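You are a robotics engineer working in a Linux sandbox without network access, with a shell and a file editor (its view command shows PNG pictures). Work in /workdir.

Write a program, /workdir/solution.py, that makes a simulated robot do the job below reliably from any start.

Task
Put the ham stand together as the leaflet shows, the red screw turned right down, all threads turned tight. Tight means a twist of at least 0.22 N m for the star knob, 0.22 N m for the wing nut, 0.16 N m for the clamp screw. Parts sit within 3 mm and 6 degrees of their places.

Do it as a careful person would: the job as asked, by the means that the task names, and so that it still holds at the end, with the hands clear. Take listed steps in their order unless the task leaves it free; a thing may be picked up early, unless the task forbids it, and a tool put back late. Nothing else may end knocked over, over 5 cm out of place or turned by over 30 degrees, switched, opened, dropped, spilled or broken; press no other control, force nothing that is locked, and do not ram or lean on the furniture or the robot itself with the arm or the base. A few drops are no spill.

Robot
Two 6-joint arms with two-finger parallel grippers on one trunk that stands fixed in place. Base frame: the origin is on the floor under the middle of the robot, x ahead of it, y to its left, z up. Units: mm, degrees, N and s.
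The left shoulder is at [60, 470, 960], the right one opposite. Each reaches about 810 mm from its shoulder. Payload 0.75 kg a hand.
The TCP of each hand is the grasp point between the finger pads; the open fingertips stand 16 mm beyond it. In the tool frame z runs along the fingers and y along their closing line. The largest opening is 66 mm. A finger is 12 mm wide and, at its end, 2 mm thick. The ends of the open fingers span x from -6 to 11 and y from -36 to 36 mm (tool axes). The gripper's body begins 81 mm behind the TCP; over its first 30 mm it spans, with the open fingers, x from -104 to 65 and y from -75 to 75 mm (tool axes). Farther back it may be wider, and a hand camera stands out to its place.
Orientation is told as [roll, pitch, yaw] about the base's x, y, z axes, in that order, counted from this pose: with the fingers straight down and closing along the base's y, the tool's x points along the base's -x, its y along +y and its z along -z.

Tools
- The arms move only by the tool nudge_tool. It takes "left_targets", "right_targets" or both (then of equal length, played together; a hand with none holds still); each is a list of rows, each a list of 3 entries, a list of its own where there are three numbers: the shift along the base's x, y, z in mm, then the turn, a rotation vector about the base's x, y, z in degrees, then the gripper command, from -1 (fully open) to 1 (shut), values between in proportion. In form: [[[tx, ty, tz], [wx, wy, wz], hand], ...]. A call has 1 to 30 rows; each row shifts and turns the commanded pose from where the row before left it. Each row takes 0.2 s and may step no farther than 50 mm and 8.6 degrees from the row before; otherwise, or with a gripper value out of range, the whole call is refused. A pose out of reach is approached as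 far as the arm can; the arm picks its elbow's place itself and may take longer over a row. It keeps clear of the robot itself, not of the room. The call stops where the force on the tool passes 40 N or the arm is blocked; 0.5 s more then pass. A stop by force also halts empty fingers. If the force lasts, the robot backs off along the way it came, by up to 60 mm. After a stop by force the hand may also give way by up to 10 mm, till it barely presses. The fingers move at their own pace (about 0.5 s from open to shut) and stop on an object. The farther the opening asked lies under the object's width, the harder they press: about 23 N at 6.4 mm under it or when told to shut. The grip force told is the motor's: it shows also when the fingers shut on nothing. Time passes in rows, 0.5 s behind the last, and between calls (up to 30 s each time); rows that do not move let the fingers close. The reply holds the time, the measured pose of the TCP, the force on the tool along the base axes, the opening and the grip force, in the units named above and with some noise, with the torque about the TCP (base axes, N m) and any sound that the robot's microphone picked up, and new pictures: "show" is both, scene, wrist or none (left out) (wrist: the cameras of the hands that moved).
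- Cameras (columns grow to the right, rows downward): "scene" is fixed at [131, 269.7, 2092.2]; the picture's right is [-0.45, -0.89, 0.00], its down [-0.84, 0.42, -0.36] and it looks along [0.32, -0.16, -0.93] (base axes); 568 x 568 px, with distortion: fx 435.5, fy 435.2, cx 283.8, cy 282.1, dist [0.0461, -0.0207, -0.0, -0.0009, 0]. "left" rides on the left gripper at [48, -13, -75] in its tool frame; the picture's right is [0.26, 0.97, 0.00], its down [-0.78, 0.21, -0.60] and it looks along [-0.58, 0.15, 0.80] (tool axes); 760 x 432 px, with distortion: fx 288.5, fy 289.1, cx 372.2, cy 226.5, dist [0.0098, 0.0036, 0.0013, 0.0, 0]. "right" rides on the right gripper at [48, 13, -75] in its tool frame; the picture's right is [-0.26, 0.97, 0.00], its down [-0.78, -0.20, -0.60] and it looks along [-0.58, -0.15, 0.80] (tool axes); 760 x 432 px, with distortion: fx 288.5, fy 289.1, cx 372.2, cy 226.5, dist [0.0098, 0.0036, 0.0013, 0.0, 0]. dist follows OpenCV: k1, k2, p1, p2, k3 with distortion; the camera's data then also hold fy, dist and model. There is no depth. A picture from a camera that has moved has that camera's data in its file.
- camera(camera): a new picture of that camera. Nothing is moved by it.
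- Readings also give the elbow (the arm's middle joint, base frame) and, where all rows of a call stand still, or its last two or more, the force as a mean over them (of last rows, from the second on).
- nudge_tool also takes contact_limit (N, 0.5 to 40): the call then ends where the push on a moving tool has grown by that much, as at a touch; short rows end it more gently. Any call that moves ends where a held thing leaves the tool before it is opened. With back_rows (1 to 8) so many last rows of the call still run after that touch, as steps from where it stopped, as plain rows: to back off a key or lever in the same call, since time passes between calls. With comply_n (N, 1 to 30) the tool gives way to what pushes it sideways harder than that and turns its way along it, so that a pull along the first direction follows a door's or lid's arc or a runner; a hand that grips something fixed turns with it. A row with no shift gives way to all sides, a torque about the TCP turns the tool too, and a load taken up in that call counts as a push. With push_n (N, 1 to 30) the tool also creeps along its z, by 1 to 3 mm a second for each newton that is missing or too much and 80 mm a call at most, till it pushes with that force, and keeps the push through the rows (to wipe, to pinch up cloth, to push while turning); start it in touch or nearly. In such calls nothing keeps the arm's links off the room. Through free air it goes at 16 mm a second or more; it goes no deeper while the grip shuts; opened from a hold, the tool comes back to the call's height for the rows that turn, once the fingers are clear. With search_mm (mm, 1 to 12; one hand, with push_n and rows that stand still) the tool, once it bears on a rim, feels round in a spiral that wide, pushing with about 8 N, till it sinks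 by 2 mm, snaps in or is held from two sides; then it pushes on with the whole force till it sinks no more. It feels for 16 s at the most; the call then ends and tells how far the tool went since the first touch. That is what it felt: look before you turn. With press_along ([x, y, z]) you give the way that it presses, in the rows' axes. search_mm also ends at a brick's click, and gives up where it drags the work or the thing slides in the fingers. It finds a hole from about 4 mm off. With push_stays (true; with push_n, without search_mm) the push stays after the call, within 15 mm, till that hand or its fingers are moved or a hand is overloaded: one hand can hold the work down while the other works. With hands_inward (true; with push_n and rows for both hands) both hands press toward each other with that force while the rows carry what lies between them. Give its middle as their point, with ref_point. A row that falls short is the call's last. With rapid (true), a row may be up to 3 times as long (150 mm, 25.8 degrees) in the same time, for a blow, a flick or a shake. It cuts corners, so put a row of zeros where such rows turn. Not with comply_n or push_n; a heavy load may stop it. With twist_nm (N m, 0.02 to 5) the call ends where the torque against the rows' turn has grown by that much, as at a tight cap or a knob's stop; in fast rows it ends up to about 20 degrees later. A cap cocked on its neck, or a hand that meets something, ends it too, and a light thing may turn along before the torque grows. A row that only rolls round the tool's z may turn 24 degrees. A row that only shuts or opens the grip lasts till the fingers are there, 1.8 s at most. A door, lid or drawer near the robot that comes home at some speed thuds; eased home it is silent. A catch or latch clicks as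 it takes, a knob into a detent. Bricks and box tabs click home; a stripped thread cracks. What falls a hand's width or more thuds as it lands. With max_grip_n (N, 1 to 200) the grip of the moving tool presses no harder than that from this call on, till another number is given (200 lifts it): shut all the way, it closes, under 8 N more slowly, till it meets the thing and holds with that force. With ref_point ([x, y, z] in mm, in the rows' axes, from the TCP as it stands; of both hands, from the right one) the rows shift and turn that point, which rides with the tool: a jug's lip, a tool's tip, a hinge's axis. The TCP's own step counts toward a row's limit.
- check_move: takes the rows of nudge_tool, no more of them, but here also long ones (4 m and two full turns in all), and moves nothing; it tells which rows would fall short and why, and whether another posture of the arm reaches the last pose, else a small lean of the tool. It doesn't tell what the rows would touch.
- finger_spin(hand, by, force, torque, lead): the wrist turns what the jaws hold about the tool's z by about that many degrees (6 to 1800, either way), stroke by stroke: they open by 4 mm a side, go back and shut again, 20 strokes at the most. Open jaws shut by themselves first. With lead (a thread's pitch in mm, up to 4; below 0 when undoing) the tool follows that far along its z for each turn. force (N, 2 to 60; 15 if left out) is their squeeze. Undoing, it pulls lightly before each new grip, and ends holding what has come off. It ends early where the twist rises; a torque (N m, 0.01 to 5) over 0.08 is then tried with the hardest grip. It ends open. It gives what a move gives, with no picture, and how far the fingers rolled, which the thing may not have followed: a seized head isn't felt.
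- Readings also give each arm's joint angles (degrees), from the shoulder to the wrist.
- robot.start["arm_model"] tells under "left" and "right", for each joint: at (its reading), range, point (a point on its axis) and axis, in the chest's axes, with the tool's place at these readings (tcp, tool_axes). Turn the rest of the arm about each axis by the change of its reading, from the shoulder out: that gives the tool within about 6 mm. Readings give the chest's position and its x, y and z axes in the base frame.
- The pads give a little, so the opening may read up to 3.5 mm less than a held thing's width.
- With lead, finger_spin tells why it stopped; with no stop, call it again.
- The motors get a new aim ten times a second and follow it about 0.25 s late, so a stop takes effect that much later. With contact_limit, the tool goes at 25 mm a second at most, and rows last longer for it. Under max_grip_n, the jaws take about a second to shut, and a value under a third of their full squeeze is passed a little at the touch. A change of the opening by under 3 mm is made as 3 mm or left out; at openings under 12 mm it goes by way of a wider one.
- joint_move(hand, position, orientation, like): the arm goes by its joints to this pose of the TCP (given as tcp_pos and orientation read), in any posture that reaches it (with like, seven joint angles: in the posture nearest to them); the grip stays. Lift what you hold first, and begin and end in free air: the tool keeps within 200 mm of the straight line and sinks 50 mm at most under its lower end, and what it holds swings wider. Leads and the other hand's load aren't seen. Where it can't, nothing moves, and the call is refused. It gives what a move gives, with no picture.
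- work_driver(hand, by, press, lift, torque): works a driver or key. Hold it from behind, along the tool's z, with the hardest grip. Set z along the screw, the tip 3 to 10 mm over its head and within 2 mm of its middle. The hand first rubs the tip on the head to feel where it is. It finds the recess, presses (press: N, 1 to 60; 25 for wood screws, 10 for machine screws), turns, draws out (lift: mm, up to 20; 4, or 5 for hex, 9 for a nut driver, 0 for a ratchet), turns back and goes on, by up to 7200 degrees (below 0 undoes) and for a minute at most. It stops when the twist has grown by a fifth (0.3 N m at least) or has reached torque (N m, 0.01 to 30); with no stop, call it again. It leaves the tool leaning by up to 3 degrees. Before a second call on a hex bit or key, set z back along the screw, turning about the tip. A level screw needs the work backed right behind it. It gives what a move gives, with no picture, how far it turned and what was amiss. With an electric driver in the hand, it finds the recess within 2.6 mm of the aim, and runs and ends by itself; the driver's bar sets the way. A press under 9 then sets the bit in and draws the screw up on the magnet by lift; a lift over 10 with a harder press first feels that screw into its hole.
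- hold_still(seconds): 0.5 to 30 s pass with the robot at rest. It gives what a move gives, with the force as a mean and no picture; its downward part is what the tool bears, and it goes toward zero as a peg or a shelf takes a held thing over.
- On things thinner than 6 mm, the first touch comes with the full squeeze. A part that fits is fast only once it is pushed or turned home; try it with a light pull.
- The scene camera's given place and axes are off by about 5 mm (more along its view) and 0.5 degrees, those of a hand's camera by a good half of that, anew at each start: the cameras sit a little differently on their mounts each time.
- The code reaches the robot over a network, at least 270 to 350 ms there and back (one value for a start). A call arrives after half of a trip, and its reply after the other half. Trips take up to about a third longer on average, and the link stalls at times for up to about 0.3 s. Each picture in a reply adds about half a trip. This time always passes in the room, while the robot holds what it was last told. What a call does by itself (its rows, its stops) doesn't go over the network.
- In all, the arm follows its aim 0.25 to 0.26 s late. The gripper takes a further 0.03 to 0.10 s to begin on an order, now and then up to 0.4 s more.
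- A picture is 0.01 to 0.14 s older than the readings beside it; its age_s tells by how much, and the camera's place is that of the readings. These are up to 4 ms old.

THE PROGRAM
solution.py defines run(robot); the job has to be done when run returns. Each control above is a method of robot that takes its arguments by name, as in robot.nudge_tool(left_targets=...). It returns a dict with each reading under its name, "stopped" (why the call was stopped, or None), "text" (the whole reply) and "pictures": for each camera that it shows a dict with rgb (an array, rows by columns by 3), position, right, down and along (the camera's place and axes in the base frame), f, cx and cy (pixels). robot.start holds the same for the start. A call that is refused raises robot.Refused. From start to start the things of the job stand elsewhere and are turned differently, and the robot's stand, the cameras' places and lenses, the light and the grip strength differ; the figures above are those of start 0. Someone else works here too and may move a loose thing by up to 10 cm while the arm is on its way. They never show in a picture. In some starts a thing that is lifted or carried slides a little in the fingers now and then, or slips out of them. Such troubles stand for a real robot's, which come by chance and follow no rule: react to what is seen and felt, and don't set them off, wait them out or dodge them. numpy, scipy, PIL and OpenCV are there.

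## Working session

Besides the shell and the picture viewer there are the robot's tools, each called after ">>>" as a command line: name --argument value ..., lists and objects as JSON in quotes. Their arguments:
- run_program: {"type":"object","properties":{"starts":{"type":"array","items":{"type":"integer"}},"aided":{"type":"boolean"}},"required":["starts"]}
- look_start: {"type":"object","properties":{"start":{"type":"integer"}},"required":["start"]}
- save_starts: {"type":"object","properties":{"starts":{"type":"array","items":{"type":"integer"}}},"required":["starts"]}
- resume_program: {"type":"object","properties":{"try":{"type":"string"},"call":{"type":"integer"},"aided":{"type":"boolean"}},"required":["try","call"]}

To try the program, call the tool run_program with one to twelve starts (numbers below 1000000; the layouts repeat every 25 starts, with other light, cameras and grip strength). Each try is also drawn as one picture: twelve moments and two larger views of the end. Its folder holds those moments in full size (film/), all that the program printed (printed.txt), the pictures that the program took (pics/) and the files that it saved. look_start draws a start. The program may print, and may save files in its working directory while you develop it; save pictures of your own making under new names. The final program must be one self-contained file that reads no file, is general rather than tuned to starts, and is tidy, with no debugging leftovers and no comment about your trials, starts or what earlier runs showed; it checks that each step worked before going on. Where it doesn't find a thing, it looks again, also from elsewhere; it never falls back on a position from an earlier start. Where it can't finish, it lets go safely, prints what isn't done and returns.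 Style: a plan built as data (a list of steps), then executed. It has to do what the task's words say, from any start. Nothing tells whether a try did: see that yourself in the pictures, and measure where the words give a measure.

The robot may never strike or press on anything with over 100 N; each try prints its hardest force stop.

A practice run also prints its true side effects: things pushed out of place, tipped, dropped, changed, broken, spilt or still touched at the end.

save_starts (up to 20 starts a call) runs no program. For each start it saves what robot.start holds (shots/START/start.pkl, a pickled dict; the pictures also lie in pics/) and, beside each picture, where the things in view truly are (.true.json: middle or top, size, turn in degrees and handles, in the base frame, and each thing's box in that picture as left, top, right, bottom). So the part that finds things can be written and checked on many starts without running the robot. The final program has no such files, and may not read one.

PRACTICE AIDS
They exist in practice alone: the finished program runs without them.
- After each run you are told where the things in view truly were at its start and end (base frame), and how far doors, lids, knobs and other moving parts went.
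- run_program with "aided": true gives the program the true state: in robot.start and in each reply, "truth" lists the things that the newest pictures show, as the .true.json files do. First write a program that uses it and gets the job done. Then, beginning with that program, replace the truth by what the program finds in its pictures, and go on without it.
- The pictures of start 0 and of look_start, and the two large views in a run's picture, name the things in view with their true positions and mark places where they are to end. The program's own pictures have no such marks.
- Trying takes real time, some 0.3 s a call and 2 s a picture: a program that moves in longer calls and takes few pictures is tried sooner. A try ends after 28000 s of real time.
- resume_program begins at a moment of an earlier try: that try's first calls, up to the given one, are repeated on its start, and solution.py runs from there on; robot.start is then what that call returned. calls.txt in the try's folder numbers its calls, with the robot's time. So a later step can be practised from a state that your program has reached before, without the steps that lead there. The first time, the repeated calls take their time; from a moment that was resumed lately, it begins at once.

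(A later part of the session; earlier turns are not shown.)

```bash
cd /workdir && cat src/40_camera.py src/38_net.py; cat dev_run.py cfg_usual.py mk.sh ed.py lay.py tthr.py
```

```text
# ---------------------------------------------------------------------------------------------
# Pictures, and the calibration of an arm from the pictures of its own camera.
# ---------------------------------------------------------------------------------------------
def picture_pose(picture):
    left, _, right = np.linalg.svd(np.c_[picture['right'], picture['down'], picture['along']])
    return pose(picture['position'], left @ right)


class View:
    """A picture from a hand's camera, with the arm's joint angles and the opening of its fingers."""

    def __init__(self, picture, arm, joints, opening):
        self.rgb, self.arm, self.joints, self.opening = picture['rgb'], arm, joints, opening
        self.size = np.array(self.rgb.shape[1::-1])
        self.focus = np.array([picture['f'], picture.get('fy', picture['f'])])
        self.centre = np.array([picture['cx'], picture['cy']])
        self.dist = np.array(picture.get('dist', np.zeros(5)), float)
        self.pose = arm.place(joints) @ arm.mount

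    def local(self, points):
        return (points - self.pose[:3, 3]) @ self.pose[:3, :3]

    def pixels(self, local):
        flat = np.clip(local[..., :2] / np.maximum(local[..., 2:], 1.0), -30, 30)
        k1, k2, p1, p2, k3 = self.dist
        near = np.clip(flat, -1.6, 1.6)
        r = np.minimum(np.sum(flat ** 2, -1, keepdims=True), 2.6)
        bent = flat * (1 + r * (k1 + r * (k2 + r * k3))) + 2 * near * (near @ (p2, p1))[..., None] + r * (p2, p1)
        return bent * self.focus + self.centre

    def project(self, points):
        return self.pixels(self.local(points))

    def flat(self, pixels):
        """Where pixels lie on the plane at depth one."""
        matrix = np.array([[self.focus[0], 0, self.centre[0]], [0, self.focus[1], self.centre[1]], [0, 0, 1]])
        return cv2.undistortPoints(np.array(pixels, float).reshape(-1, 1, 2), matrix, self.dist).reshape(-1, 2)

    def rays(self, pixels):
        flat = self.flat(pixels)
        return unit(np.c_[flat, np.ones(len(flat))] @ self.pose[:3, :3].T)

    @cached_property
    def covered(self):
        return self.blind(1.0)

    @cached_property
    def clear(self):
        """The pixels that lie well away from the fingers and the picture's edge."""
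        return cv2.erode(1 - self.covered, np.ones((5, 5), np.uint8), borderValue=0)

    @cached_property
    def labels(self):
        return segment(self.rgb, self.covered)

    def is_clear(self, pixels):
        column, row = np.moveaxis(np.clip(pixels + 0.5, 0, self.size - 1).astype(int), -1, 0)
        return self.clear[row, column] > 0

    def shows(self, points):
        local = self.local(points)
        return (local[..., 2] > 20) & self.is_clear(self.pixels(local))

    def chance(self, label, pixels):
        """How likely it is that a grid of pixels shows this."""
        return cv2.remap(self.labels[label], np.float32((pixels - 0.5) / 2), None, cv2.INTER_LINEAR) / 255

    def border(self, label, pixels, normals, is_rim, reach):
        """How many pixels along its normal the label's border lies from each pixel, and how much that counts."""
        steps = np.outer(reach, np.linspace(-1.5, 1.5, 31))
        lines = pixels[:, None] + normals[:, None] * steps[..., None]
        inside = np.where(is_rim[:, None], self.chance('hole', lines), self.chance(label, lines)) - 0.5
        before, after = inside[:, :-1], inside[:, 1:]
        places = steps[:, :-1] + 0.1 * reach[:, None] * before / np.maximum(before - after, 1e-6)
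        places[(before <= 0) | (after > 0) | ~self.is_clear(lines[:, 1:])] = np.inf
        offset = places[np.arange(len(places)), abs(places).argmin(1)]
        found = offset < np.inf
        return np.where(found, offset, 2 * reach * np.sign(inside[:, 15])), np.where(found, 1.0, 0.2)

    @cached_property
    def soft(self):
        return cv2.GaussianBlur(np.uint8(np.sqrt(self.rgb * 255.0)), (0, 0), 0.7)

    def edge(self, label, pixels, normals, is_rim, reach):
        """The same for the clearest edge in the picture itself, whatever its label."""
        steps = np.outer(reach, np.linspace(-2, 2, 33))

        def colours(across, along):
            lines = (pixels + along * normals[:, ::-1] * (1, -1))[:, None] + normals[:, None] * (steps + across)[..., None]
            return np.float32(cv2.remap(self.soft, np.float32(lines), None, cv2.INTER_LINEAR))

        contrast = norm(np.mean([colours(0.8, along) - colours(-0.8, along) for along in (-3, -1.5, 0, 1.5, 3)], axis=0), axis=-1)
        peaks = (contrast >= np.roll(contrast, 1, 1)) & (contrast >= np.roll(contrast, -1, 1)) & (abs(steps) < 1.8 * reach[:, None])
        clarity = peaks * contrast ** 2 / (contrast ** 2 + 3 * np.median(contrast, axis=1, keepdims=True) ** 2 + 36)
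        best = np.arange(len(steps)), (clarity * np.exp(-0.5 * (steps / reach[:, None]) ** 2)).argmax(1)
        return steps[best], clarity[best]

    def blind(self, margin):
        """The pixels that the hand's own fingers may cover."""
        mask = np.zeros(self.size[::-1], np.uint8)
        for piece in fingers(self.opening):
            local = apply(inverse(self.arm.mount), piece)
            grown = local[:, None] + margin * box((-1, 1), (-1, 1), (0,))
            cv2.fillConvexPoly(mask, cv2.convexHull(self.pixels(grown.reshape(-1, 3)).round().astype(np.int32)), 1)
        return mask


def feature_tracks(views):
    """Spots that three or more views share: for each sighting its view, its spot and its flat position."""
    sift, found, groups = cv2.SIFT_create(2000, contrastThreshold=0.02), [], {}
    for view in views:
        keys, marks = sift.detectAndCompute(cv2.cvtColor(view.rgb, cv2.COLOR_RGB2GRAY), 1 - view.blind(4.0))
        found.append((view.flat([np.subtract(key.pt, 0.25) for key in keys]), np.sqrt(marks / marks.sum(1)[:, None])))

    def root(item):
        while groups.setdefault(item, item) != item:
            item = groups[item]
        return item

    for i, j in itertools.combinations(range(len(views)), 2):
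        likeness = found[i][1] @ found[j][1].T
        own, other, back = np.arange(len(likeness)), likeness.argmax(1), likeness.argmax(0)
        best = likeness[own, other]
        likeness[own, other] = 0
        sure = (1 - best < 0.64 * (1 - likeness.max(1))) & (back[other] == own)
        if sure.sum() < 20:
            continue
        own, other = own[sure], other[sure]
        _, fits = cv2.findEssentialMat(found[i][0][own], found[j][0][other], np.eye(3), cv2.RANSAC, 0.999, 0.0035)
        if fits is not None and fits.sum() >= 18:
            for a, b in zip(own[fits[:, 0] > 0], other[fits[:, 0] > 0]):
                groups[root((i, a))] = root((j, b))
    tracks = {}
    for item in list(groups):
        tracks.setdefault(root(item), []).append(item)
    tracks = [track for track in tracks.values() if 3 <= len(track) == len({view for view, _ in track})]
    sightings = [(view, spot, found[view][0][key]) for spot, track in enumerate(tracks) for view, key in track]
    return [np.array(column) for column in zip(*sightings)]


def summed(index, values, count):
    total = np.zeros((count,) + values.shape[1:])
    np.add.at(total, index, values)
    return total


def calibrate(arm, views):
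    """Fits the joint offsets and the camera's mount so that the views agree; returns the spots that they share."""
    seen_in, spot, flat = feature_tracks(views)
    count, spots, joints = len(views), spot.max() + 1, np.array([view.joints for view in views])
    spread = np.r_[0.01, [1.5] * 4, 4, [3] * 3, [0.35] * 3, np.tile([0.2] * 3 + [0.04] * 3, count)]
    state = np.zeros(len(spread))

    def cameras(values):
        mount = arm.given_mount @ pose(values[6:9], turn(values[9:12]))
        poses, slack = arm.base @ forward(joints + values[:6]) @ mount, values[12:].reshape(-1, 6)
        poses[:, :3, 3] += slack[:, :3]
        poses[:, :3, :3] = Rotation.from_rotvec(slack[:, 3:], degrees=True).as_matrix() @ poses[:, :3, :3]
        return poses, mount

    for scale in (30, 20, 12, 8, 5, 3, 2, 1.5, 1, 1, 0.7, 0.7, 0.7, 0.7):
        poses = cameras(state)[0]
        origin, axes = poses[seen_in, :3, 3], poses[seen_in, :3, :3]
        if scale > 1:
            ray = unit(np.einsum('nij,nj->ni', axes, np.c_[flat, np.ones(len(flat))]))
            across = np.eye(3) - ray[:, :, None] * ray[:, None]
            firmness = summed(spot, across, spots) + 1e-9 * np.eye(3)
            points = np.linalg.solve(firmness, summed(spot, across @ origin[..., None], spots))[..., 0]
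        offset = points[spot] - origin
        local = np.einsum('nji,nj->ni', axes, offset)
        depth = np.maximum(local[:, 2:], 1)
        sound = (np.linalg.eigvalsh(firmness)[:, 0] > 0.003) & (summed(spot, depth[:, 0] < 30, spots) == 0)
        error = (local[:, :2] / depth - flat) * views[0].focus[0]
        weight = (sound[spot] / (1 + np.sum(error ** 2, 1) / scale ** 2) ** 1.5 / (0.5 * scale) ** 2)[:, None, None]
        by_point = np.concatenate([np.tile(np.eye(2), (len(flat), 1, 1)), (-local[:, :2] / depth)[..., None]], 2)
        by_point = views[0].focus[0] / depth[..., None] * by_point @ np.swapaxes(axes, 1, 2)
        by_camera = np.concatenate([-by_point, np.radians(by_point @ cross_matrix(offset))], 2)
        point_t, camera_t = weight * np.swapaxes(by_point, 1, 2), weight * np.swapaxes(by_camera, 1, 2)
        point_inverse = np.linalg.inv(summed(spot, point_t @ by_point, spots) + 1e-5 * np.eye(3))
        point_pull = summed(spot, point_t @ error[..., None], spots)
        mixed = np.zeros((spots, count, 6, 3))
        mixed[spot, seen_in] = camera_t @ by_point
        mixed = mixed.reshape(spots, -1, 3)
        reduced = mixed @ point_inverse
        normal = block_diag(*summed(seen_in, camera_t @ by_camera, count)) - np.tensordot(reduced, mixed, ((0, 2), (0, 2)))
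        pull = summed(seen_in, camera_t @ error[..., None], count).ravel() - (reduced @ point_pull).sum(0)[:, 0]
        moved = [cameras(state + 0.01 * step)[0] for step in np.eye(12, len(state))]
        chain = np.column_stack([np.c_[(m - poses)[:, :3, 3], turn_vector(m @ np.linalg.inv(poses))].ravel() * 100
                                 for m in moved] + [np.eye(6 * count)])
        step = -np.linalg.solve(chain.T @ normal @ chain + np.diag(spread ** -2), chain.T @ pull + state / spread ** 2)
        state += step
        points -= (point_inverse @ (point_pull + (chain @ step @ mixed)[..., None]))[..., 0]
    poses, arm.mount = cameras(state)
    arm.offsets = state[:6]
    for view, camera in zip(views, poses):
        view.pose = camera
    return points[sound & (summed(spot, norm(error, axis=1) < 1.2, spots) >= 3)]


def level(arm, views, points):
    """Turns and shifts the arm's base so that the counter, on which most of the spots lie, is the plane z = 0."""
    points = points[(abs(points[:, 2]) < 40) & (abs(points[:, 0] - 50) < 200)]
    terms, rng = np.c_[points[:, :2], np.ones(len(points))], np.random.default_rng(0)
    guesses = [np.linalg.lstsq(terms[some], points[some, 2], rcond=None)[0]
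               for some in rng.integers(len(points), size=(400, 3))]
    plane = max(guesses, key=lambda guess: np.sum(abs(terms @ guess - points[:, 2]) < 0.8))
    for scale in (1, 0.7, 0.5, 0.5):
        weight = 1 / (1 + ((terms @ plane - points[:, 2]) / scale) ** 2)
        plane = np.linalg.lstsq(terms * weight[:, None], points[:, 2] * weight, rcond=None)[0]
    rebase(arm, views, pose(rotation=turn(swing(np.r_[-plane[:2], 1], EZ))) @ pose(-plane[2] * EZ))


def rebase(arm, views, motion):
    arm.base = motion @ arm.base
    for view in views:
        view.pose = motion @ view.pose


# ---------------------------------------------------------------------------------------------
# A small U-net tells for each 2 x 2 pixels what they show, and whether it is the mouth of a hole.
# ---------------------------------------------------------------------------------------------
LABELS = ['nothing', *PARTS, 'board', 'post', 'leaflet', 'hole']


@cache
def network():
    """Its layers as (kernel, bias). Each stored filter serves four times, a quarter turn further each time."""
    stream, arrays, layers = io.BytesIO(lzma.decompress(base64.b85decode(''.join(WEIGHTS.split())))), [], []
    while header := stream.read(20):
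        *sizes, scale = np.frombuffer(header, np.float32)
        arrays.append(scale * np.frombuffer(stream.read(int(np.prod(sizes))), np.int8).reshape(np.array(sizes, int)))
    for kernel, bias in zip(arrays[::2], arrays[1::2]):
        if bias.size == len(LABELS):
            layers.append((np.tile(kernel, (4, 1)), bias[0]))
        else:
            turned = [np.rot90(np.roll(kernel, k * kernel.shape[2] // 4 * bool(layers), 2), k) for k in range(4)]
            layers.append((np.concatenate(turned, 3), np.tile(bias[0], 4)))
    return layers


def segment(rgb, masked):
    """For each label a picture of half the size: its chance, from 0 to 255."""
    layers = iter(network())

    def convolve(x, stride=1):
        kernel, bias = next(layers)
        margin, (height, width, _) = (len(kernel) - stride) // 2, x.shape
        wide, total = np.pad(x, ((margin, margin), (margin, margin), (0, 0))), 0
        for i, j in np.ndindex(kernel.shape[:2]):
            total += wide[i:i + height:stride, j:j + width:stride] @ kernel[i, j]
        return total + bias

    def block(x):
        return x + convolve(np.maximum(convolve(x / np.sqrt(np.mean(x * x, 2, keepdims=True) + 0.1)), 0))

    def doubled(x):
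        return cv2.resize(x, None, fx=2, fy=2)

    rows, columns = masked.shape
    colours = np.log((rgb + 12.0) / 100) @ [(0.55, 4, -2.5), (0.55, -4, -2.5), (0.55, 0, 5)]
    x = np.tile(np.float32([0, 0, 0, 1]), (rows + -rows % 32, columns + -columns % 32, 1))
    x[:rows, :columns] = np.dstack([colours * (masked == 0)[..., None], masked])
    x, skips, scores = np.maximum(convolve(x, 2), 0), [], 0
    for _ in range(4):
        skips.append(x)
        x = block(convolve(np.max([x[::2, ::2], x[::2, 1::2], x[1::2, ::2], x[1::2, 1::2]], axis=0)))
    x = block(x)
    for depth in (3, 2, 1, 0):
        x = block(skips[depth] + doubled(convolve(x)))
        if depth < 3:
            scores = convolve(x) + (doubled(scores) if depth < 2 else 0)
    scores = np.moveaxis(scores[:rows // 2, :columns // 2], 2, 0)
    chances = np.concatenate([softmax(scores[:-1], axis=0), expit(scores[-1:])])
    return dict(zip(LABELS, np.ascontiguousarray(chances * 255 + 0.5).astype(np.uint8)))

import glob,traceback,sys,copy,resource
cv2.setNumThreads(1)
START=int(os.getcwd().split('start')[-1].split('_')[0]); SPY=JOB=None; SHOTS=[]; TRUTH={}; CUR=[None]; LEFT=[[]]
WB=np.r_[np.array(json.load(open('/workdir/boards.json'))[str(START%25)])+[2,-5],900]
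LOG=open('log.txt','w')
def log(*a):
    for f in [LOG]+[sys.stdout]*(a[0] in('FAILED','   !')): print('[%d %.0f]'%(SPY.n,SPY.clock),*[('%.2f'%x if isinstance(x,float) else x) for x in a],flush=True,file=f)
def pv(T): return '(%.1f %.1f %.1f|%.0f %.0f %.0f)'%(*T[:3,3],*turn_vector(T))
def terr(p):
    C=[t for t in SPY.truth if KIND.get(t['name'])==p.kind]
    if not C: return ''
    t=min(C,key=lambda t:norm(t['centre']-WB-p.centre)); return 'truth%+.1f%+.1f%+.1f tilt %d/%.0f'%(*(t['centre']-WB-p.centre),t['tilt'],angle(p.pose[:3,2],EZ))
class Spy:
    def __init__(s,robot): s._r=robot; s.start=robot.start; s.Refused=robot.Refused; s.log=[]; s.n=0; s.clock=robot.start.get('clock',0); s.truth=[]; s.limit=1e9
    def __getattr__(s,name):
        def f(**k):
            if s.clock>s.limit and name=='camera': s.limit=1e9; raise GiveUp('DEV time cap')
            r=getattr(s._r,name)(**k); s.n+=1; s.clock=r.get('clock',s.clock)
            if name=='camera': s.truth=r.get('truth',[])
            odd={a:r[a] for a in r if 'reach' in a or 'sound' in a or 'hear' in a}
            if r.get('stopped') and 'twist_nm' not in k or odd: log('   !',r.get('stopped'),odd,sys._getframe(3).f_code.co_name,sys._getframe(4).f_code.co_name)
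            s.log.append((s.n,name,k,{a:b for a,b in r.items() if a not in('pictures','truth')})); return r
        return f
def spy(cls,name):
    def deco(g):
        f=getattr(cls,name); setattr(cls,name,lambda s,*a,**k:g(f,s,*a,**k))
    return deco
@spy(Arm,'look')
def _(f,a,*w):
    v=LASTVIEW[0]=f(a,*w); fr=sys._getframe(2); tag='<'.join(x.name for x in traceback.extract_stack()[::-1] if x.name not in('_','<lambda>'))[:70]; v.no=len(SHOTS)
    cv2.imwrite('v%03d.jpg'%v.no,v.rgb[...,::-1],[cv2.IMWRITE_JPEG_QUALITY,96]); h=JOB.held
    SHOTS.append(dict(no=v.no,n=SPY.n,tag=tag,step=CUR[0],side=a.side,joints=v.joints,opening=v.opening,pose=v.pose,mount=a.mount,pic=dict(f=v.focus[0],fy=v.focus[1],cx=v.centre[0],cy=v.centre[1],dist=v.dist),truth=SPY.truth,
        parts=[(p.kind,p.pose,p.seated,id(p)) for p in JOB.parts],held=h and (id(h.part),h.hold,dict(h.pinch.__dict__)),board=JOB.board,scenery=JOB.scenery,fits=[]))
    return v
@spy(Bench,'spot')
def _(f,s,kinds,views):
    for v in views: SHOTS[v.no].update(pose=v.pose,mount=v.arm.mount)
    n=len(s.parts); f(s,kinds,views); SPY.truth=[t for v in views for t in SHOTS[v.no]['truth']]
    bad=[(p.kind,p.centre.round(),terr(p)) for p in s.parts[n:] if min([norm(t['centre']-WB-p.centre) for t in SPY.truth if KIND.get(t['name'])==p.kind]+[99])>4 or len(kinds)==1]
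    log('spot',len(views),'views; odd',bad if SPY.truth else [(p.kind,p.centre.round()) for p in s.parts[n:] if len(kinds)==1],'missing',[k for k in KIT if s.missing(k)])
LASTFIT=[None]
_judge=judge
def judge(*a,**k): r=_judge(*a,**k); LASTFIT[0]=r[0]; return r
def lf(): return '%.2f/%.2f'%(LASTFIT[0].share,LASTFIT[0].overlap) if LASTFIT[0] else ''
@spy(Bench,'locate')
def _(f,s,p,views):
    old=p.pose; ok=False
    try: f(s,p,views); ok=True
    finally:
        if views: SHOTS[views[-1].no]['fits'].append((p.kind,p.pose,ok)); log('  locate v%d'%views[-1].no,ok,'moved %.1f'%displacement(p.kind,old,p.pose),lf(),terr(p))
@spy(Job,'confirm')
def _(f,s,step):
    p=step.part; r=f(s,step); log('  confirm v%d'%(len(SHOTS)-1),r,lf(),pv(inverse(s.seat(step))@LASTFIT[0].pose),terr(p)); return r
@spy(Job,'approach')
def _(f,s,p,*a):
    k=f(s,p,*a); log('  pick',k.arm.side,'at',p.centre.round(),'cost %.1f'%k.cost,'pinch',[i for i,x in enumerate(PINCHES[p.kind]) if x is k.grasp.pinch][0],'tilt %.0f'%angle(k.tool[:3,2],-EZ),'hold',pv(k.grasp.hold)); return k
@spy(Held,'check')
def _(f,h,*a):
    old=h.hold; n=len(SHOTS)
    try: return f(h,*a)
    finally:
        n=len(SHOTS)-1; SHOTS[n]['fits'].append((h.part.kind,h.part.pose,'held')); d=inverse(h.hold)@old
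        log('  hold v%d'%n,'open %.1f/%.1f'%(h.arm.opening,h.pinch.width),'shift(tool)',(apply(inverse(h.hold),h.part.shape.middle)-apply(inverse(old),h.part.shape.middle)).round(1),turn_vector(d).round(0),lf(),terr(h.part))
LASTVIEW=[None]
@spy(Job,'fit_seat')
def _(f,s,*a): b=s.arms[0].base; f(s,*a); log('  board',s.board[:3,3].round(1),'REBASED '+pv(s.arms[0].base@inverse(b)) if b is not s.arms[0].base else '','yaw %.2f'%turn_vector(s.board)[2],*([pv(s.host(a[0]).part.pose)] if s.host(a[0]) else []))
@spy(Held,'touch_down')
def _(f,s,d): log('  put down',pv(d.pose),'fall',d.fall,'cost %.1f'%d.cost); f(s,d)
@spy(Held,'enter')
def _(f,s,step,seat,*a):
    n=SPY.n; r=f(s,step,seat,*a); log('  enter',r,'calls',SPY.n-n,'tilt %.0f'%angle(s.arm.tool[:3,2],-EZ),'off',pv(inverse(shifted(seat,step.depth*EZ))@s.pose),'F',s.arm.force); return r
@spy(Job,'let_go')
def _(f,s,*a,**k): log('  let go at',pv(s.held.pose),'F',s.held.arm.force); return f(s,*a,**k)
@spy(Thread,'tighten')
def _(f,s): checkpoint([CUR[0]]+LEFT[0]); f(s)
@spy(Thread,'plan')
def _(f,s): f(s); log('  turning',s.arm.side,'tilt',angle(s.holds[::4,:3,2],-EZ).round(),'slant',(90-angle(s.holds[::4,:3,1],EZ)).round(),'elbow',s.arm.solve(s.tools)[::4,2].round(),'span',SWING*(len(s.holds)-1),'h %.1f to %.1f'%(s.height,s.lowest))
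@spy(Thread,'resists')
def _(f,s,path):
    T=s.arm.tool; slow=s.arm.width==0; r=f(s,path); x=SPY.log[-1][3]; a=s.arm; M=a.torque@-a.tool[:3,2]; p=lambda T:(apply(T,(PAD_MIDDLE,0,FINGERTIP-GRIPS[s.part.kind][1]))-s.seat[:3,3]-(s.height+GRIPS[s.part.kind][0])*EZ).round(1)
    if r or slow or M>.17 or x['stopped'] or abs(p(T)).max()>3 or abs(p(a.tool)).max()>4: log('  stroke','slow' if slow else '',s.at,'to %.0f'%s.turned,r,'open',a.opening,'M %.2f'%M,'F',a.force,p(T),p(a.tool),(x['stopped'] or '')[0:7],(x['stopped'] or '')[22:40])
    return r
@spy(Thread,'work')
def _(f,s):
    g=s.close_in
    def c():
        r=g()
        if not r: log('  blocked',s.at,(s.arm.tool-s.tools[s.at])[:3,3].round(1))
        return r
    s.close_in=c
    try: return f(s)
    finally: del s.close_in
@spy(Held,'lower')
def _(f,s,d):
    n=len(SPY.log); r=f(s,d); log('  lower',r,'fall',d.fall,'z',' '.join('%.0f'%(l[3][s.arm.side+'_tcp_pos'][2]-900) for l in SPY.log[n:] if l[1]=='nudge_tool')); return r
@spy(Thread,'watch')
def _(f,s):
    h,y=s.height,s.yaw; f(s); p=s.part; SHOTS[-1]['fits'].append((p.kind,p.pose,'thread')); log('  thread v%d'%SHOTS[-1]['no'],'z %.1f->%.1f'%(h,s.height),'yaw %.0f->%.0f'%(wrap(y),wrap(s.yaw)),lf(),terr(p))
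_print=print
def print(*a,**k):
    if 'file' in k: return _print(*a,**k)
    log('   !',*a)
def save():
    pickle.dump(dict(shots=SHOTS,log=SPY.log,WB=WB),open('rec.pkl','wb'))
def checkpoint(left):
    JOB.arms[0].send([],wait=True); st=dict(JOB.__dict__); st['arms']=[{k:v for k,v in a.__dict__.items() if k!='robot'} for a in JOB.arms]; st['busy']=JOB.busy and JOB.busy.side; st['parts']=[dict(p.__dict__) for p in JOB.parts]; st['steps']=[JOB.parts.index(q.part) if q.part in JOB.parts else None for q in PLAN]; st.pop('held',0); st['looked_after']=[]; st.pop('robot',0)
    pickle.dump((st,left,SPY.n),open('ck_%.1f.pkl'%SPY.clock,'wb')); save(); log('CHECKPOINT next',left[:1],'cpu %.0f mem %d'%(time.process_time(),resource.getrusage(0).ru_maxrss/1000))
def run(robot):
    global SPY,JOB
    SPY=Spy(robot); JOB=job=Job(SPY) if not SPY.clock else Job.__new__(Job); left=list(STEPS(START))
    try:
        if SPY.clock>0:
            ck=min(glob.glob('/workdir/runs/*_start%d*/ck_*.pkl'%START),key=lambda f:(round(abs(float(f.split('ck_')[1][:-4])-SPY.clock),1),-os.path.getmtime(f))); st,old,SPY.n=pickle.load(open(ck,'rb')); log('resume',ck)
            job.arms=[Arm.__new__(Arm) for _ in 'lr']
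            for a,d in zip(job.arms,st.pop('arms')): a.__dict__.update(d); a.robot=SPY
            job.__dict__.update(st); job.busy=next((a for a in job.arms if a.side==st['busy']),None); job.parts=[Part(**d) for d in st['parts']]; [setattr(q,'part',job.parts[i]) for q,i in zip(PLAN,st['steps']) if i is not None]; left=[k for k in left if old and k>=old[0]]
        else: job.survey(); checkpoint(left)
        while left:
            CUR[0]=k=left.pop(0); LEFT[0]=left; step=PLAN[int(k)]; log('STEP',k,step.name); SPY.limit=SPY.clock+CAP
            try: job.do(step)
            except Exception as e:
                log('FAILED',repr(e),'' if isinstance(e,(Trouble,GiveUp)) else traceback.format_exc(),[x.name for x in traceback.extract_tb(e.__traceback__) if x.name not in('_','<lambda>')])
                job.stand_down()
                if not GO_ON: break
            checkpoint(left)
        job.park()
    finally: save()
GO_ON=True; CAP=700
def STEPS(s): return range(7) if s%2==0 else range(7,18)
cd /workdir && python build.py 'src/*.py' dev_log.py dev_run.py "$@" cfg.py >/dev/null && python -c "import ast;ast.parse(open('solution.py').read())" && echo built
def sub(f,a,b):
    f='/workdir/src/'+f+'.py' if '.' not in f else f; s=open(f).read(); assert s.count(a)==1,(f,s.count(a),a); open(f,'w').write(s.replace(a,b))
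def between(f,a,b,new):
    f='/workdir/src/'+f+'.py' if '.' not in f else f; s=open(f).read(); assert s.count(a)==1,(f,s.count(a),a); i=s.index(a); j=s.index(b,i) if b else len(s); open(f,'w').write(s[:i]+new+s[j:])
from dev import *
if not os.path.exists('lay.pkl'):
    out={}
    for run in RUNS:
        D,arms,V=loadal(run); P=pickle.load(open(f'runs/{run}/parts1.pkl','rb')); TL=pickle.load(open(f'runs/{run}/leaf2.pkl','rb')); TL=pose(TL[:3,3]*(1,1,0),turn([0,0,turn_vector(TL)[2]]))
        if run.endswith('38'): P.remove([p for p in P if p['kind']=='yoke'][0])
        out[int(run[-2:])%25]=dict(W=D['W'],arms=[{k:v for k,v in a.__dict__.items() if k not in('robot','X')} for a in arms.values()],parts=[(p['kind'],p['pose'],p['truth']['tilt']) for p in P],TL=TL)
    pickle.dump(out,open('lay.pkl','wb'))
LAY=pickle.load(open('lay.pkl','rb'))
def bench_at(l,upto):
    """a Job with the steps before upto done"""
    L=LAY[l]; b=Job.__new__(Job); b.arms=[]
    for d in L['arms']: a=Arm.__new__(Arm); a.__dict__.update(d); b.arms.append(a)
    b.parts=[Part(k,T) for k,T,t in L['parts']]; b.board=np.eye(4); b.scenery=[apply(L['TL'],LEAFLET_STAND)]; b.shunned=[]; b.busy=None
    for st in PLAN[:upto]:
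        p=next((p for p in b.parts if p.kind==st.kind and not p.seated),None)
        if p is None: p=Part(st.kind,st.seat); b.parts.append(p)
        p.pose,p.seated=st.seat,True; st.part=p
    return b
from lay import *
for l in (range(25) if sys.argv[1]=='all' else eval('[%s]'%sys.argv[1])):
    out=[]; t=time.time()
    for k,hs in ((1,[7.5]),(2,[7.5]),(15,[6.5]),(16,[6.5]),(17,[20.5])):
        if len(sys.argv)>2 and str(k) not in sys.argv[2].split(','): continue
        b=bench_at(l,k+1); st=PLAN[k]; st.part.pose=shifted(st.seat,hs[0]*EZ); T=(WingNut if k<3 else Thread)(b,st)
        try:
            s=''
            while T.height>0:
                T.plan(); tl=angle(T.holds[:,:3,2],-EZ); sl=abs(90-angle(T.holds[:,:3,1],EZ))
                s+=' %s t%.0f-%.0f s%.0f/%.0f/%.0f e%.0f:%d(%.0f)>%d'%(T.arm.side[0],tl.min(),tl.max(),sl[0],sl.max(),sl[-1],T.arm.solve(T.tools)[:,2].min(),SWING*(len(T.holds)-1),b.room(st.part).risk(T.arm,T.placed(T.lowest+T.give)@T.holds,T.opening).max(),T.lowest); T.height=T.lowest
            out.append(s)
        except Trouble as e: out.append('NONE')
    print(l,LAY[l]['W'][:2].astype(int),' |'.join(out),'%.0fs'%(time.time()-t),flush=True)
```

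```bash
cd /workdir && cat tn1.py; cat dev.py | head -60; cat train6.log; cat tplan.py
```

```text
from lay import *
# feasible (bearing, tilt, slant) map for the far nut: best elbow by bearing for slant limits
for l in eval('[%s]'%sys.argv[1]):
    b=bench_at(l,2); st=PLAN[1]; st.part.pose=shifted(st.seat,7.5*EZ); T=WingNut(b,st); arm=b.arms[1]
    leans=box(range(-60,61,5),range(-25,26,5),(0,))[:,:2]; B=np.arange(0,360,15)
    holds=T.holds_at(B[:,None],leans); room=b.room(st.part)
    low,high=(T.placed(up+T.give)@holds.reshape(-1,4,4) for up in (0,7.5))
    risk=room.risk_along(arm,[low,high,backed(high,34)],T.opening).reshape(holds.shape[:2])
    el=np.minimum(arm.solve(low)[:,2],arm.solve(backed(high,34))[:,2]).reshape(risk.shape); el[~(risk<12)]=0
    print('layout',l,LAY[l]['W'][:2].astype(int))
    for sl in (0,10,25):
        e=el*(abs(leans[:,1])<=sl); k=e.argmax(1)
        print('  sl%2d'%sl,' '.join('%2.0f/%-3.0f'%(e[i,j],leans[j,0]) if e[i,j] else '  .   ' for i,j in enumerate(k)))
import glob,sys
for f in sorted(glob.glob('/workdir/src/*.py'))+['/workdir/dev_log.py']: exec(compile(open(f).read(),f,'exec'))
class Fake:
    def __init__(s,start): s.start=start
def loadrun(run):
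    D=pickle.load(open(f'/workdir/runs/{run}/data.pkl','rb')); arms={h:Arm(Fake(D['start']),h) for h in SHOULDERS}; V=[]
    for a in arms.values(): a.base=shifted(a.base,-D['W'])
    for s in D['shots']:
        p=dict(s['pic'],rgb=cv2.imread(f'/workdir/runs/{run}/'+s['file'])[...,::-1].copy())
        if s['side']=='scene': v=View(p,arms['left'],arms['left'].joints,0); v.arm=None
        else: a=arms[s['side']]; a.opening=s['opening']; v=View(p,a,s['joints'],a.opening)
        v.shot=s; V.append(v)
    return D,arms,V
def sheet(ims,cols,k=1,name='view/a.png'):
    ims=[cv2.resize(i,None,fx=k,fy=k,interpolation=cv2.INTER_AREA if k<1 else cv2.INTER_CUBIC) for i in ims]
    while len(ims)%cols: ims.append(np.zeros_like(ims[0]))
    cv2.imwrite('/workdir/'+name,np.vstack([np.hstack(ims[i:i+cols]) for i in range(0,len(ims),cols)])[...,::-1])
def loadcal(run):
    D,arms,V=loadrun(run); out,P=pickle.load(open(f'/workdir/runs/{run}/cal.pkl','rb'))
    for h,a in arms.items(): a.base,a.offsets,a.mount,a.X=out[h]
    for v,p in zip(V,P): v.pose=p
    return D,arms,V
def rect(v,o,u,w,W,H,k=4,gain=1.2,grid=10):
    a,b=np.meshgrid((np.arange(int(W*k))+.5)/k-W/2,H/2-(np.arange(int(H*k))+.5)/k)
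    uv=v.project(np.array(o)+a[...,None]*np.array(u)+b[...,None]*np.array(w)).astype('f')
    im=cv2.remap(v.rgb,uv[...,0],uv[...,1],cv2.INTER_CUBIC); im=(255*np.clip(im/255*gain,0,1)**.8).astype(np.uint8); ov=im.copy()
    for t in range(-900,901,grid) if grid else []:
        X_=int((t+W/2)*k); Y_=int((H/2-t)*k); col=(255,0,0) if t==0 else (0,255,255)
        cv2.line(ov,(X_,0),(X_,im.shape[0]),col,1); cv2.line(ov,(0,Y_),(im.shape[1],Y_),col,1)
    return cv2.addWeighted(im,.75,ov,.25,0)
def grad_border(view,kind,uv,n,is_rim,rg):
    rg=round(float(np.median(rg))*4)/4
    if not hasattr(view,'soft'): view.soft=cv2.GaussianBlur(np.sqrt(view.rgb.astype('f')/255),(0,0),.7)
    d=np.arange(-rg-1,rg+1.01,.25); Q=uv[:,None]+n[:,None]*d[:,None]; tt=np.c_[-n[:,1],n[:,0]][:,None]
    prof=np.mean([cv2.remap(view.soft,(Q+tt*k)[...,0].astype('f'),(Q+tt*k)[...,1].astype('f'),cv2.INTER_CUBIC) for k in (-1.5,0,1.5)],0)
    g=np.linalg.norm(prof[:,4:]-prof[:,:-4],axis=2); d=d[2:-2]; j=(g*np.exp(-.5*(d/rg)**2)).argmax(1); r=np.arange(len(j))
    for _ in range(4): j=np.clip(j,1,len(d)-2); j=j+np.stack([g[r,j-1],g[r,j],g[r,j+1]]).argmax(0)-1
    return d[j],np.minimum(g[r,j]/.05,1)*(j>0)*(j<len(d)-1)
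def draw(v,items,centre=None,sz=(100,100),k=3,gain=1.3):
    c=v.project(np.array(centre,float)) if centre is not None else np.array(sz)/2
    M=np.array([[k,0,(sz[0]/2-c[0])*k],[0,k,(sz[1]/2-c[1])*k]])
    im=cv2.warpAffine(np.clip(v.rgb*gain,0,255).astype(np.uint8),M,(int(sz[0]*k),int(sz[1]*k)),flags=cv2.INTER_CUBIC)
    for sh,T in items:
        o=outline(sh,T,v)
        for u,h in zip(o[1]*k+M[:,2],o[4]): cv2.circle(im,(int(u[0]*8),int(u[1]*8)),7,(255,0,255) if h else (0,255,0),-1,cv2.LINE_AA,3)
    return im
RUNS=sorted(f.split('/')[-2] for f in glob.glob('/workdir/runs/01[0-2]*/data.pkl'))
def loadal(run):
    D,arms,V=loadrun(run); out,P=pickle.load(open(f'/workdir/runs/{run}/cal2.pkl','rb')); D['W']=D['W']+[0,-3,0]
    for h,a in arms.items(): a.base,a.offsets,a.mount,a.X=out[h]
    for v,p in zip(V,P): v.pose=p
    return D,arms,V
def truth_poses(t,W):
    sh=PARTS[KIND[t['name']]]; c=np.array(t['centre'])-W; sz=np.array(t['size']); H=t['foot_top_z'][1]-t['foot_top_z'][0]
    if t['tilt']==0: Rs=[turn([0,0,t['yaw']])]
    else:
        a=np.radians(np.arange(0,360,1.)); tl=np.radians(t['tilt']); up=np.c_[np.sin(tl)*np.cos(a),np.sin(tl)*np.sin(a),np.cos(tl)+0*a]
        Rs=[]; ok=abs(abs(up)@sz-H); good=np.nonzero(ok<max(1.2,ok.min()+.3))[0]; keep=[]
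        for i in sorted(good,key=lambda i:ok[i]):
            if all(angle(up[i],up[j])>5 for j in keep): keep.append(i)
params 205871
from dev import *
only=sys.argv[2].split(',') if len(sys.argv)>2 else list(PARTS)
def att(T): 
    return 'U' if T[2,2]>.97 else 'D' if T[2,2]<-.97 else 'S'
for run in [r for r in RUNS if r[-2:] in sys.argv[1].split(',') or sys.argv[1]=='all']:
    D,arms,V=loadal(run); del V; P=pickle.load(open(f'runs/{run}/parts1.pkl','rb')); TL=pickle.load(open(f'runs/{run}/leaf2.pkl','rb')); TL=pose(TL[:3,3]*(1,1,0),turn([0,0,turn_vector(TL)[2]]))
    if run.endswith('38'): P.remove([p for p in P if p['kind']=='yoke'][0])
    for p in P: p['done']=False
    out=[]; t=time.time(); R=lambda W:Room([apply(TL,LEAFLET_STAND)]+POSTS.pieces+[apply(o['pose'],x) for o in P if o is not W for x in PARTS[o['kind']].pieces])
    for st in PLAN:
        C=[p for p in P if p['kind']==st.kind and not p['done']]
        if not C: continue
        p=C[0]
        if st.kind in only:
            room=R(p); pl=Planner(list(arms.values()),room,st,st.seat); T=p['pose']; chain=''; first=None
            for n in range(6):
                k=pl.pick(T); first=first or k.cost
                if not np.isfinite(k.cost): chain+=' NOPICK(%.0f)'%pl.table(T,pick_risk,pl.twins).min(); break
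                skew=norm(turn_vector(pl.twins@k.grasp.hold@inverse(inverse(squared(st.kind,T))@k.tool)),axis=1).min()
                d=pl.drop(k.arm,k.grasp.hold,k.grasp.pinch,True); chain+=' %s%d%s'%(k.arm.side[0],[i for i,x in enumerate(PINCHES[st.kind]) if x is k.grasp.pinch][0],'~%.0f'%skew if skew>9 else 'n' if k.opening<k.grasp.pinch.opening else '')
                if not np.isfinite(d.cost): chain+=' NODROP'; break
                if d.is_seat: break
                T=d.rest; chain+='>%s%s(%d,%d)'%(att(T),'t%.0f'%angle(d.pose[2,:3],T[2,:3])*bool(angle(d.pose[2,:3],T[2,:3])>5 and st.kind in TIPPING)+'!'*int(d.cost>HAPHAZARD),*apply(T,PARTS[st.kind].middle)[:2])
            if first>(11 if len(only)<4 else 22 if st.kind in('nut','screw') else 12): out.append(f"{st.kind}{'^%d'%p['truth']['tilt'] if p['truth']['tilt'] else ''}:{first:.0f}{chain};")
        p['pose']=st.seat; p['done']=True
    print(run[-2:],D['W'][:2].astype(int),' '.join(out),'%.0fs'%(time.time()-t),flush=True)
```

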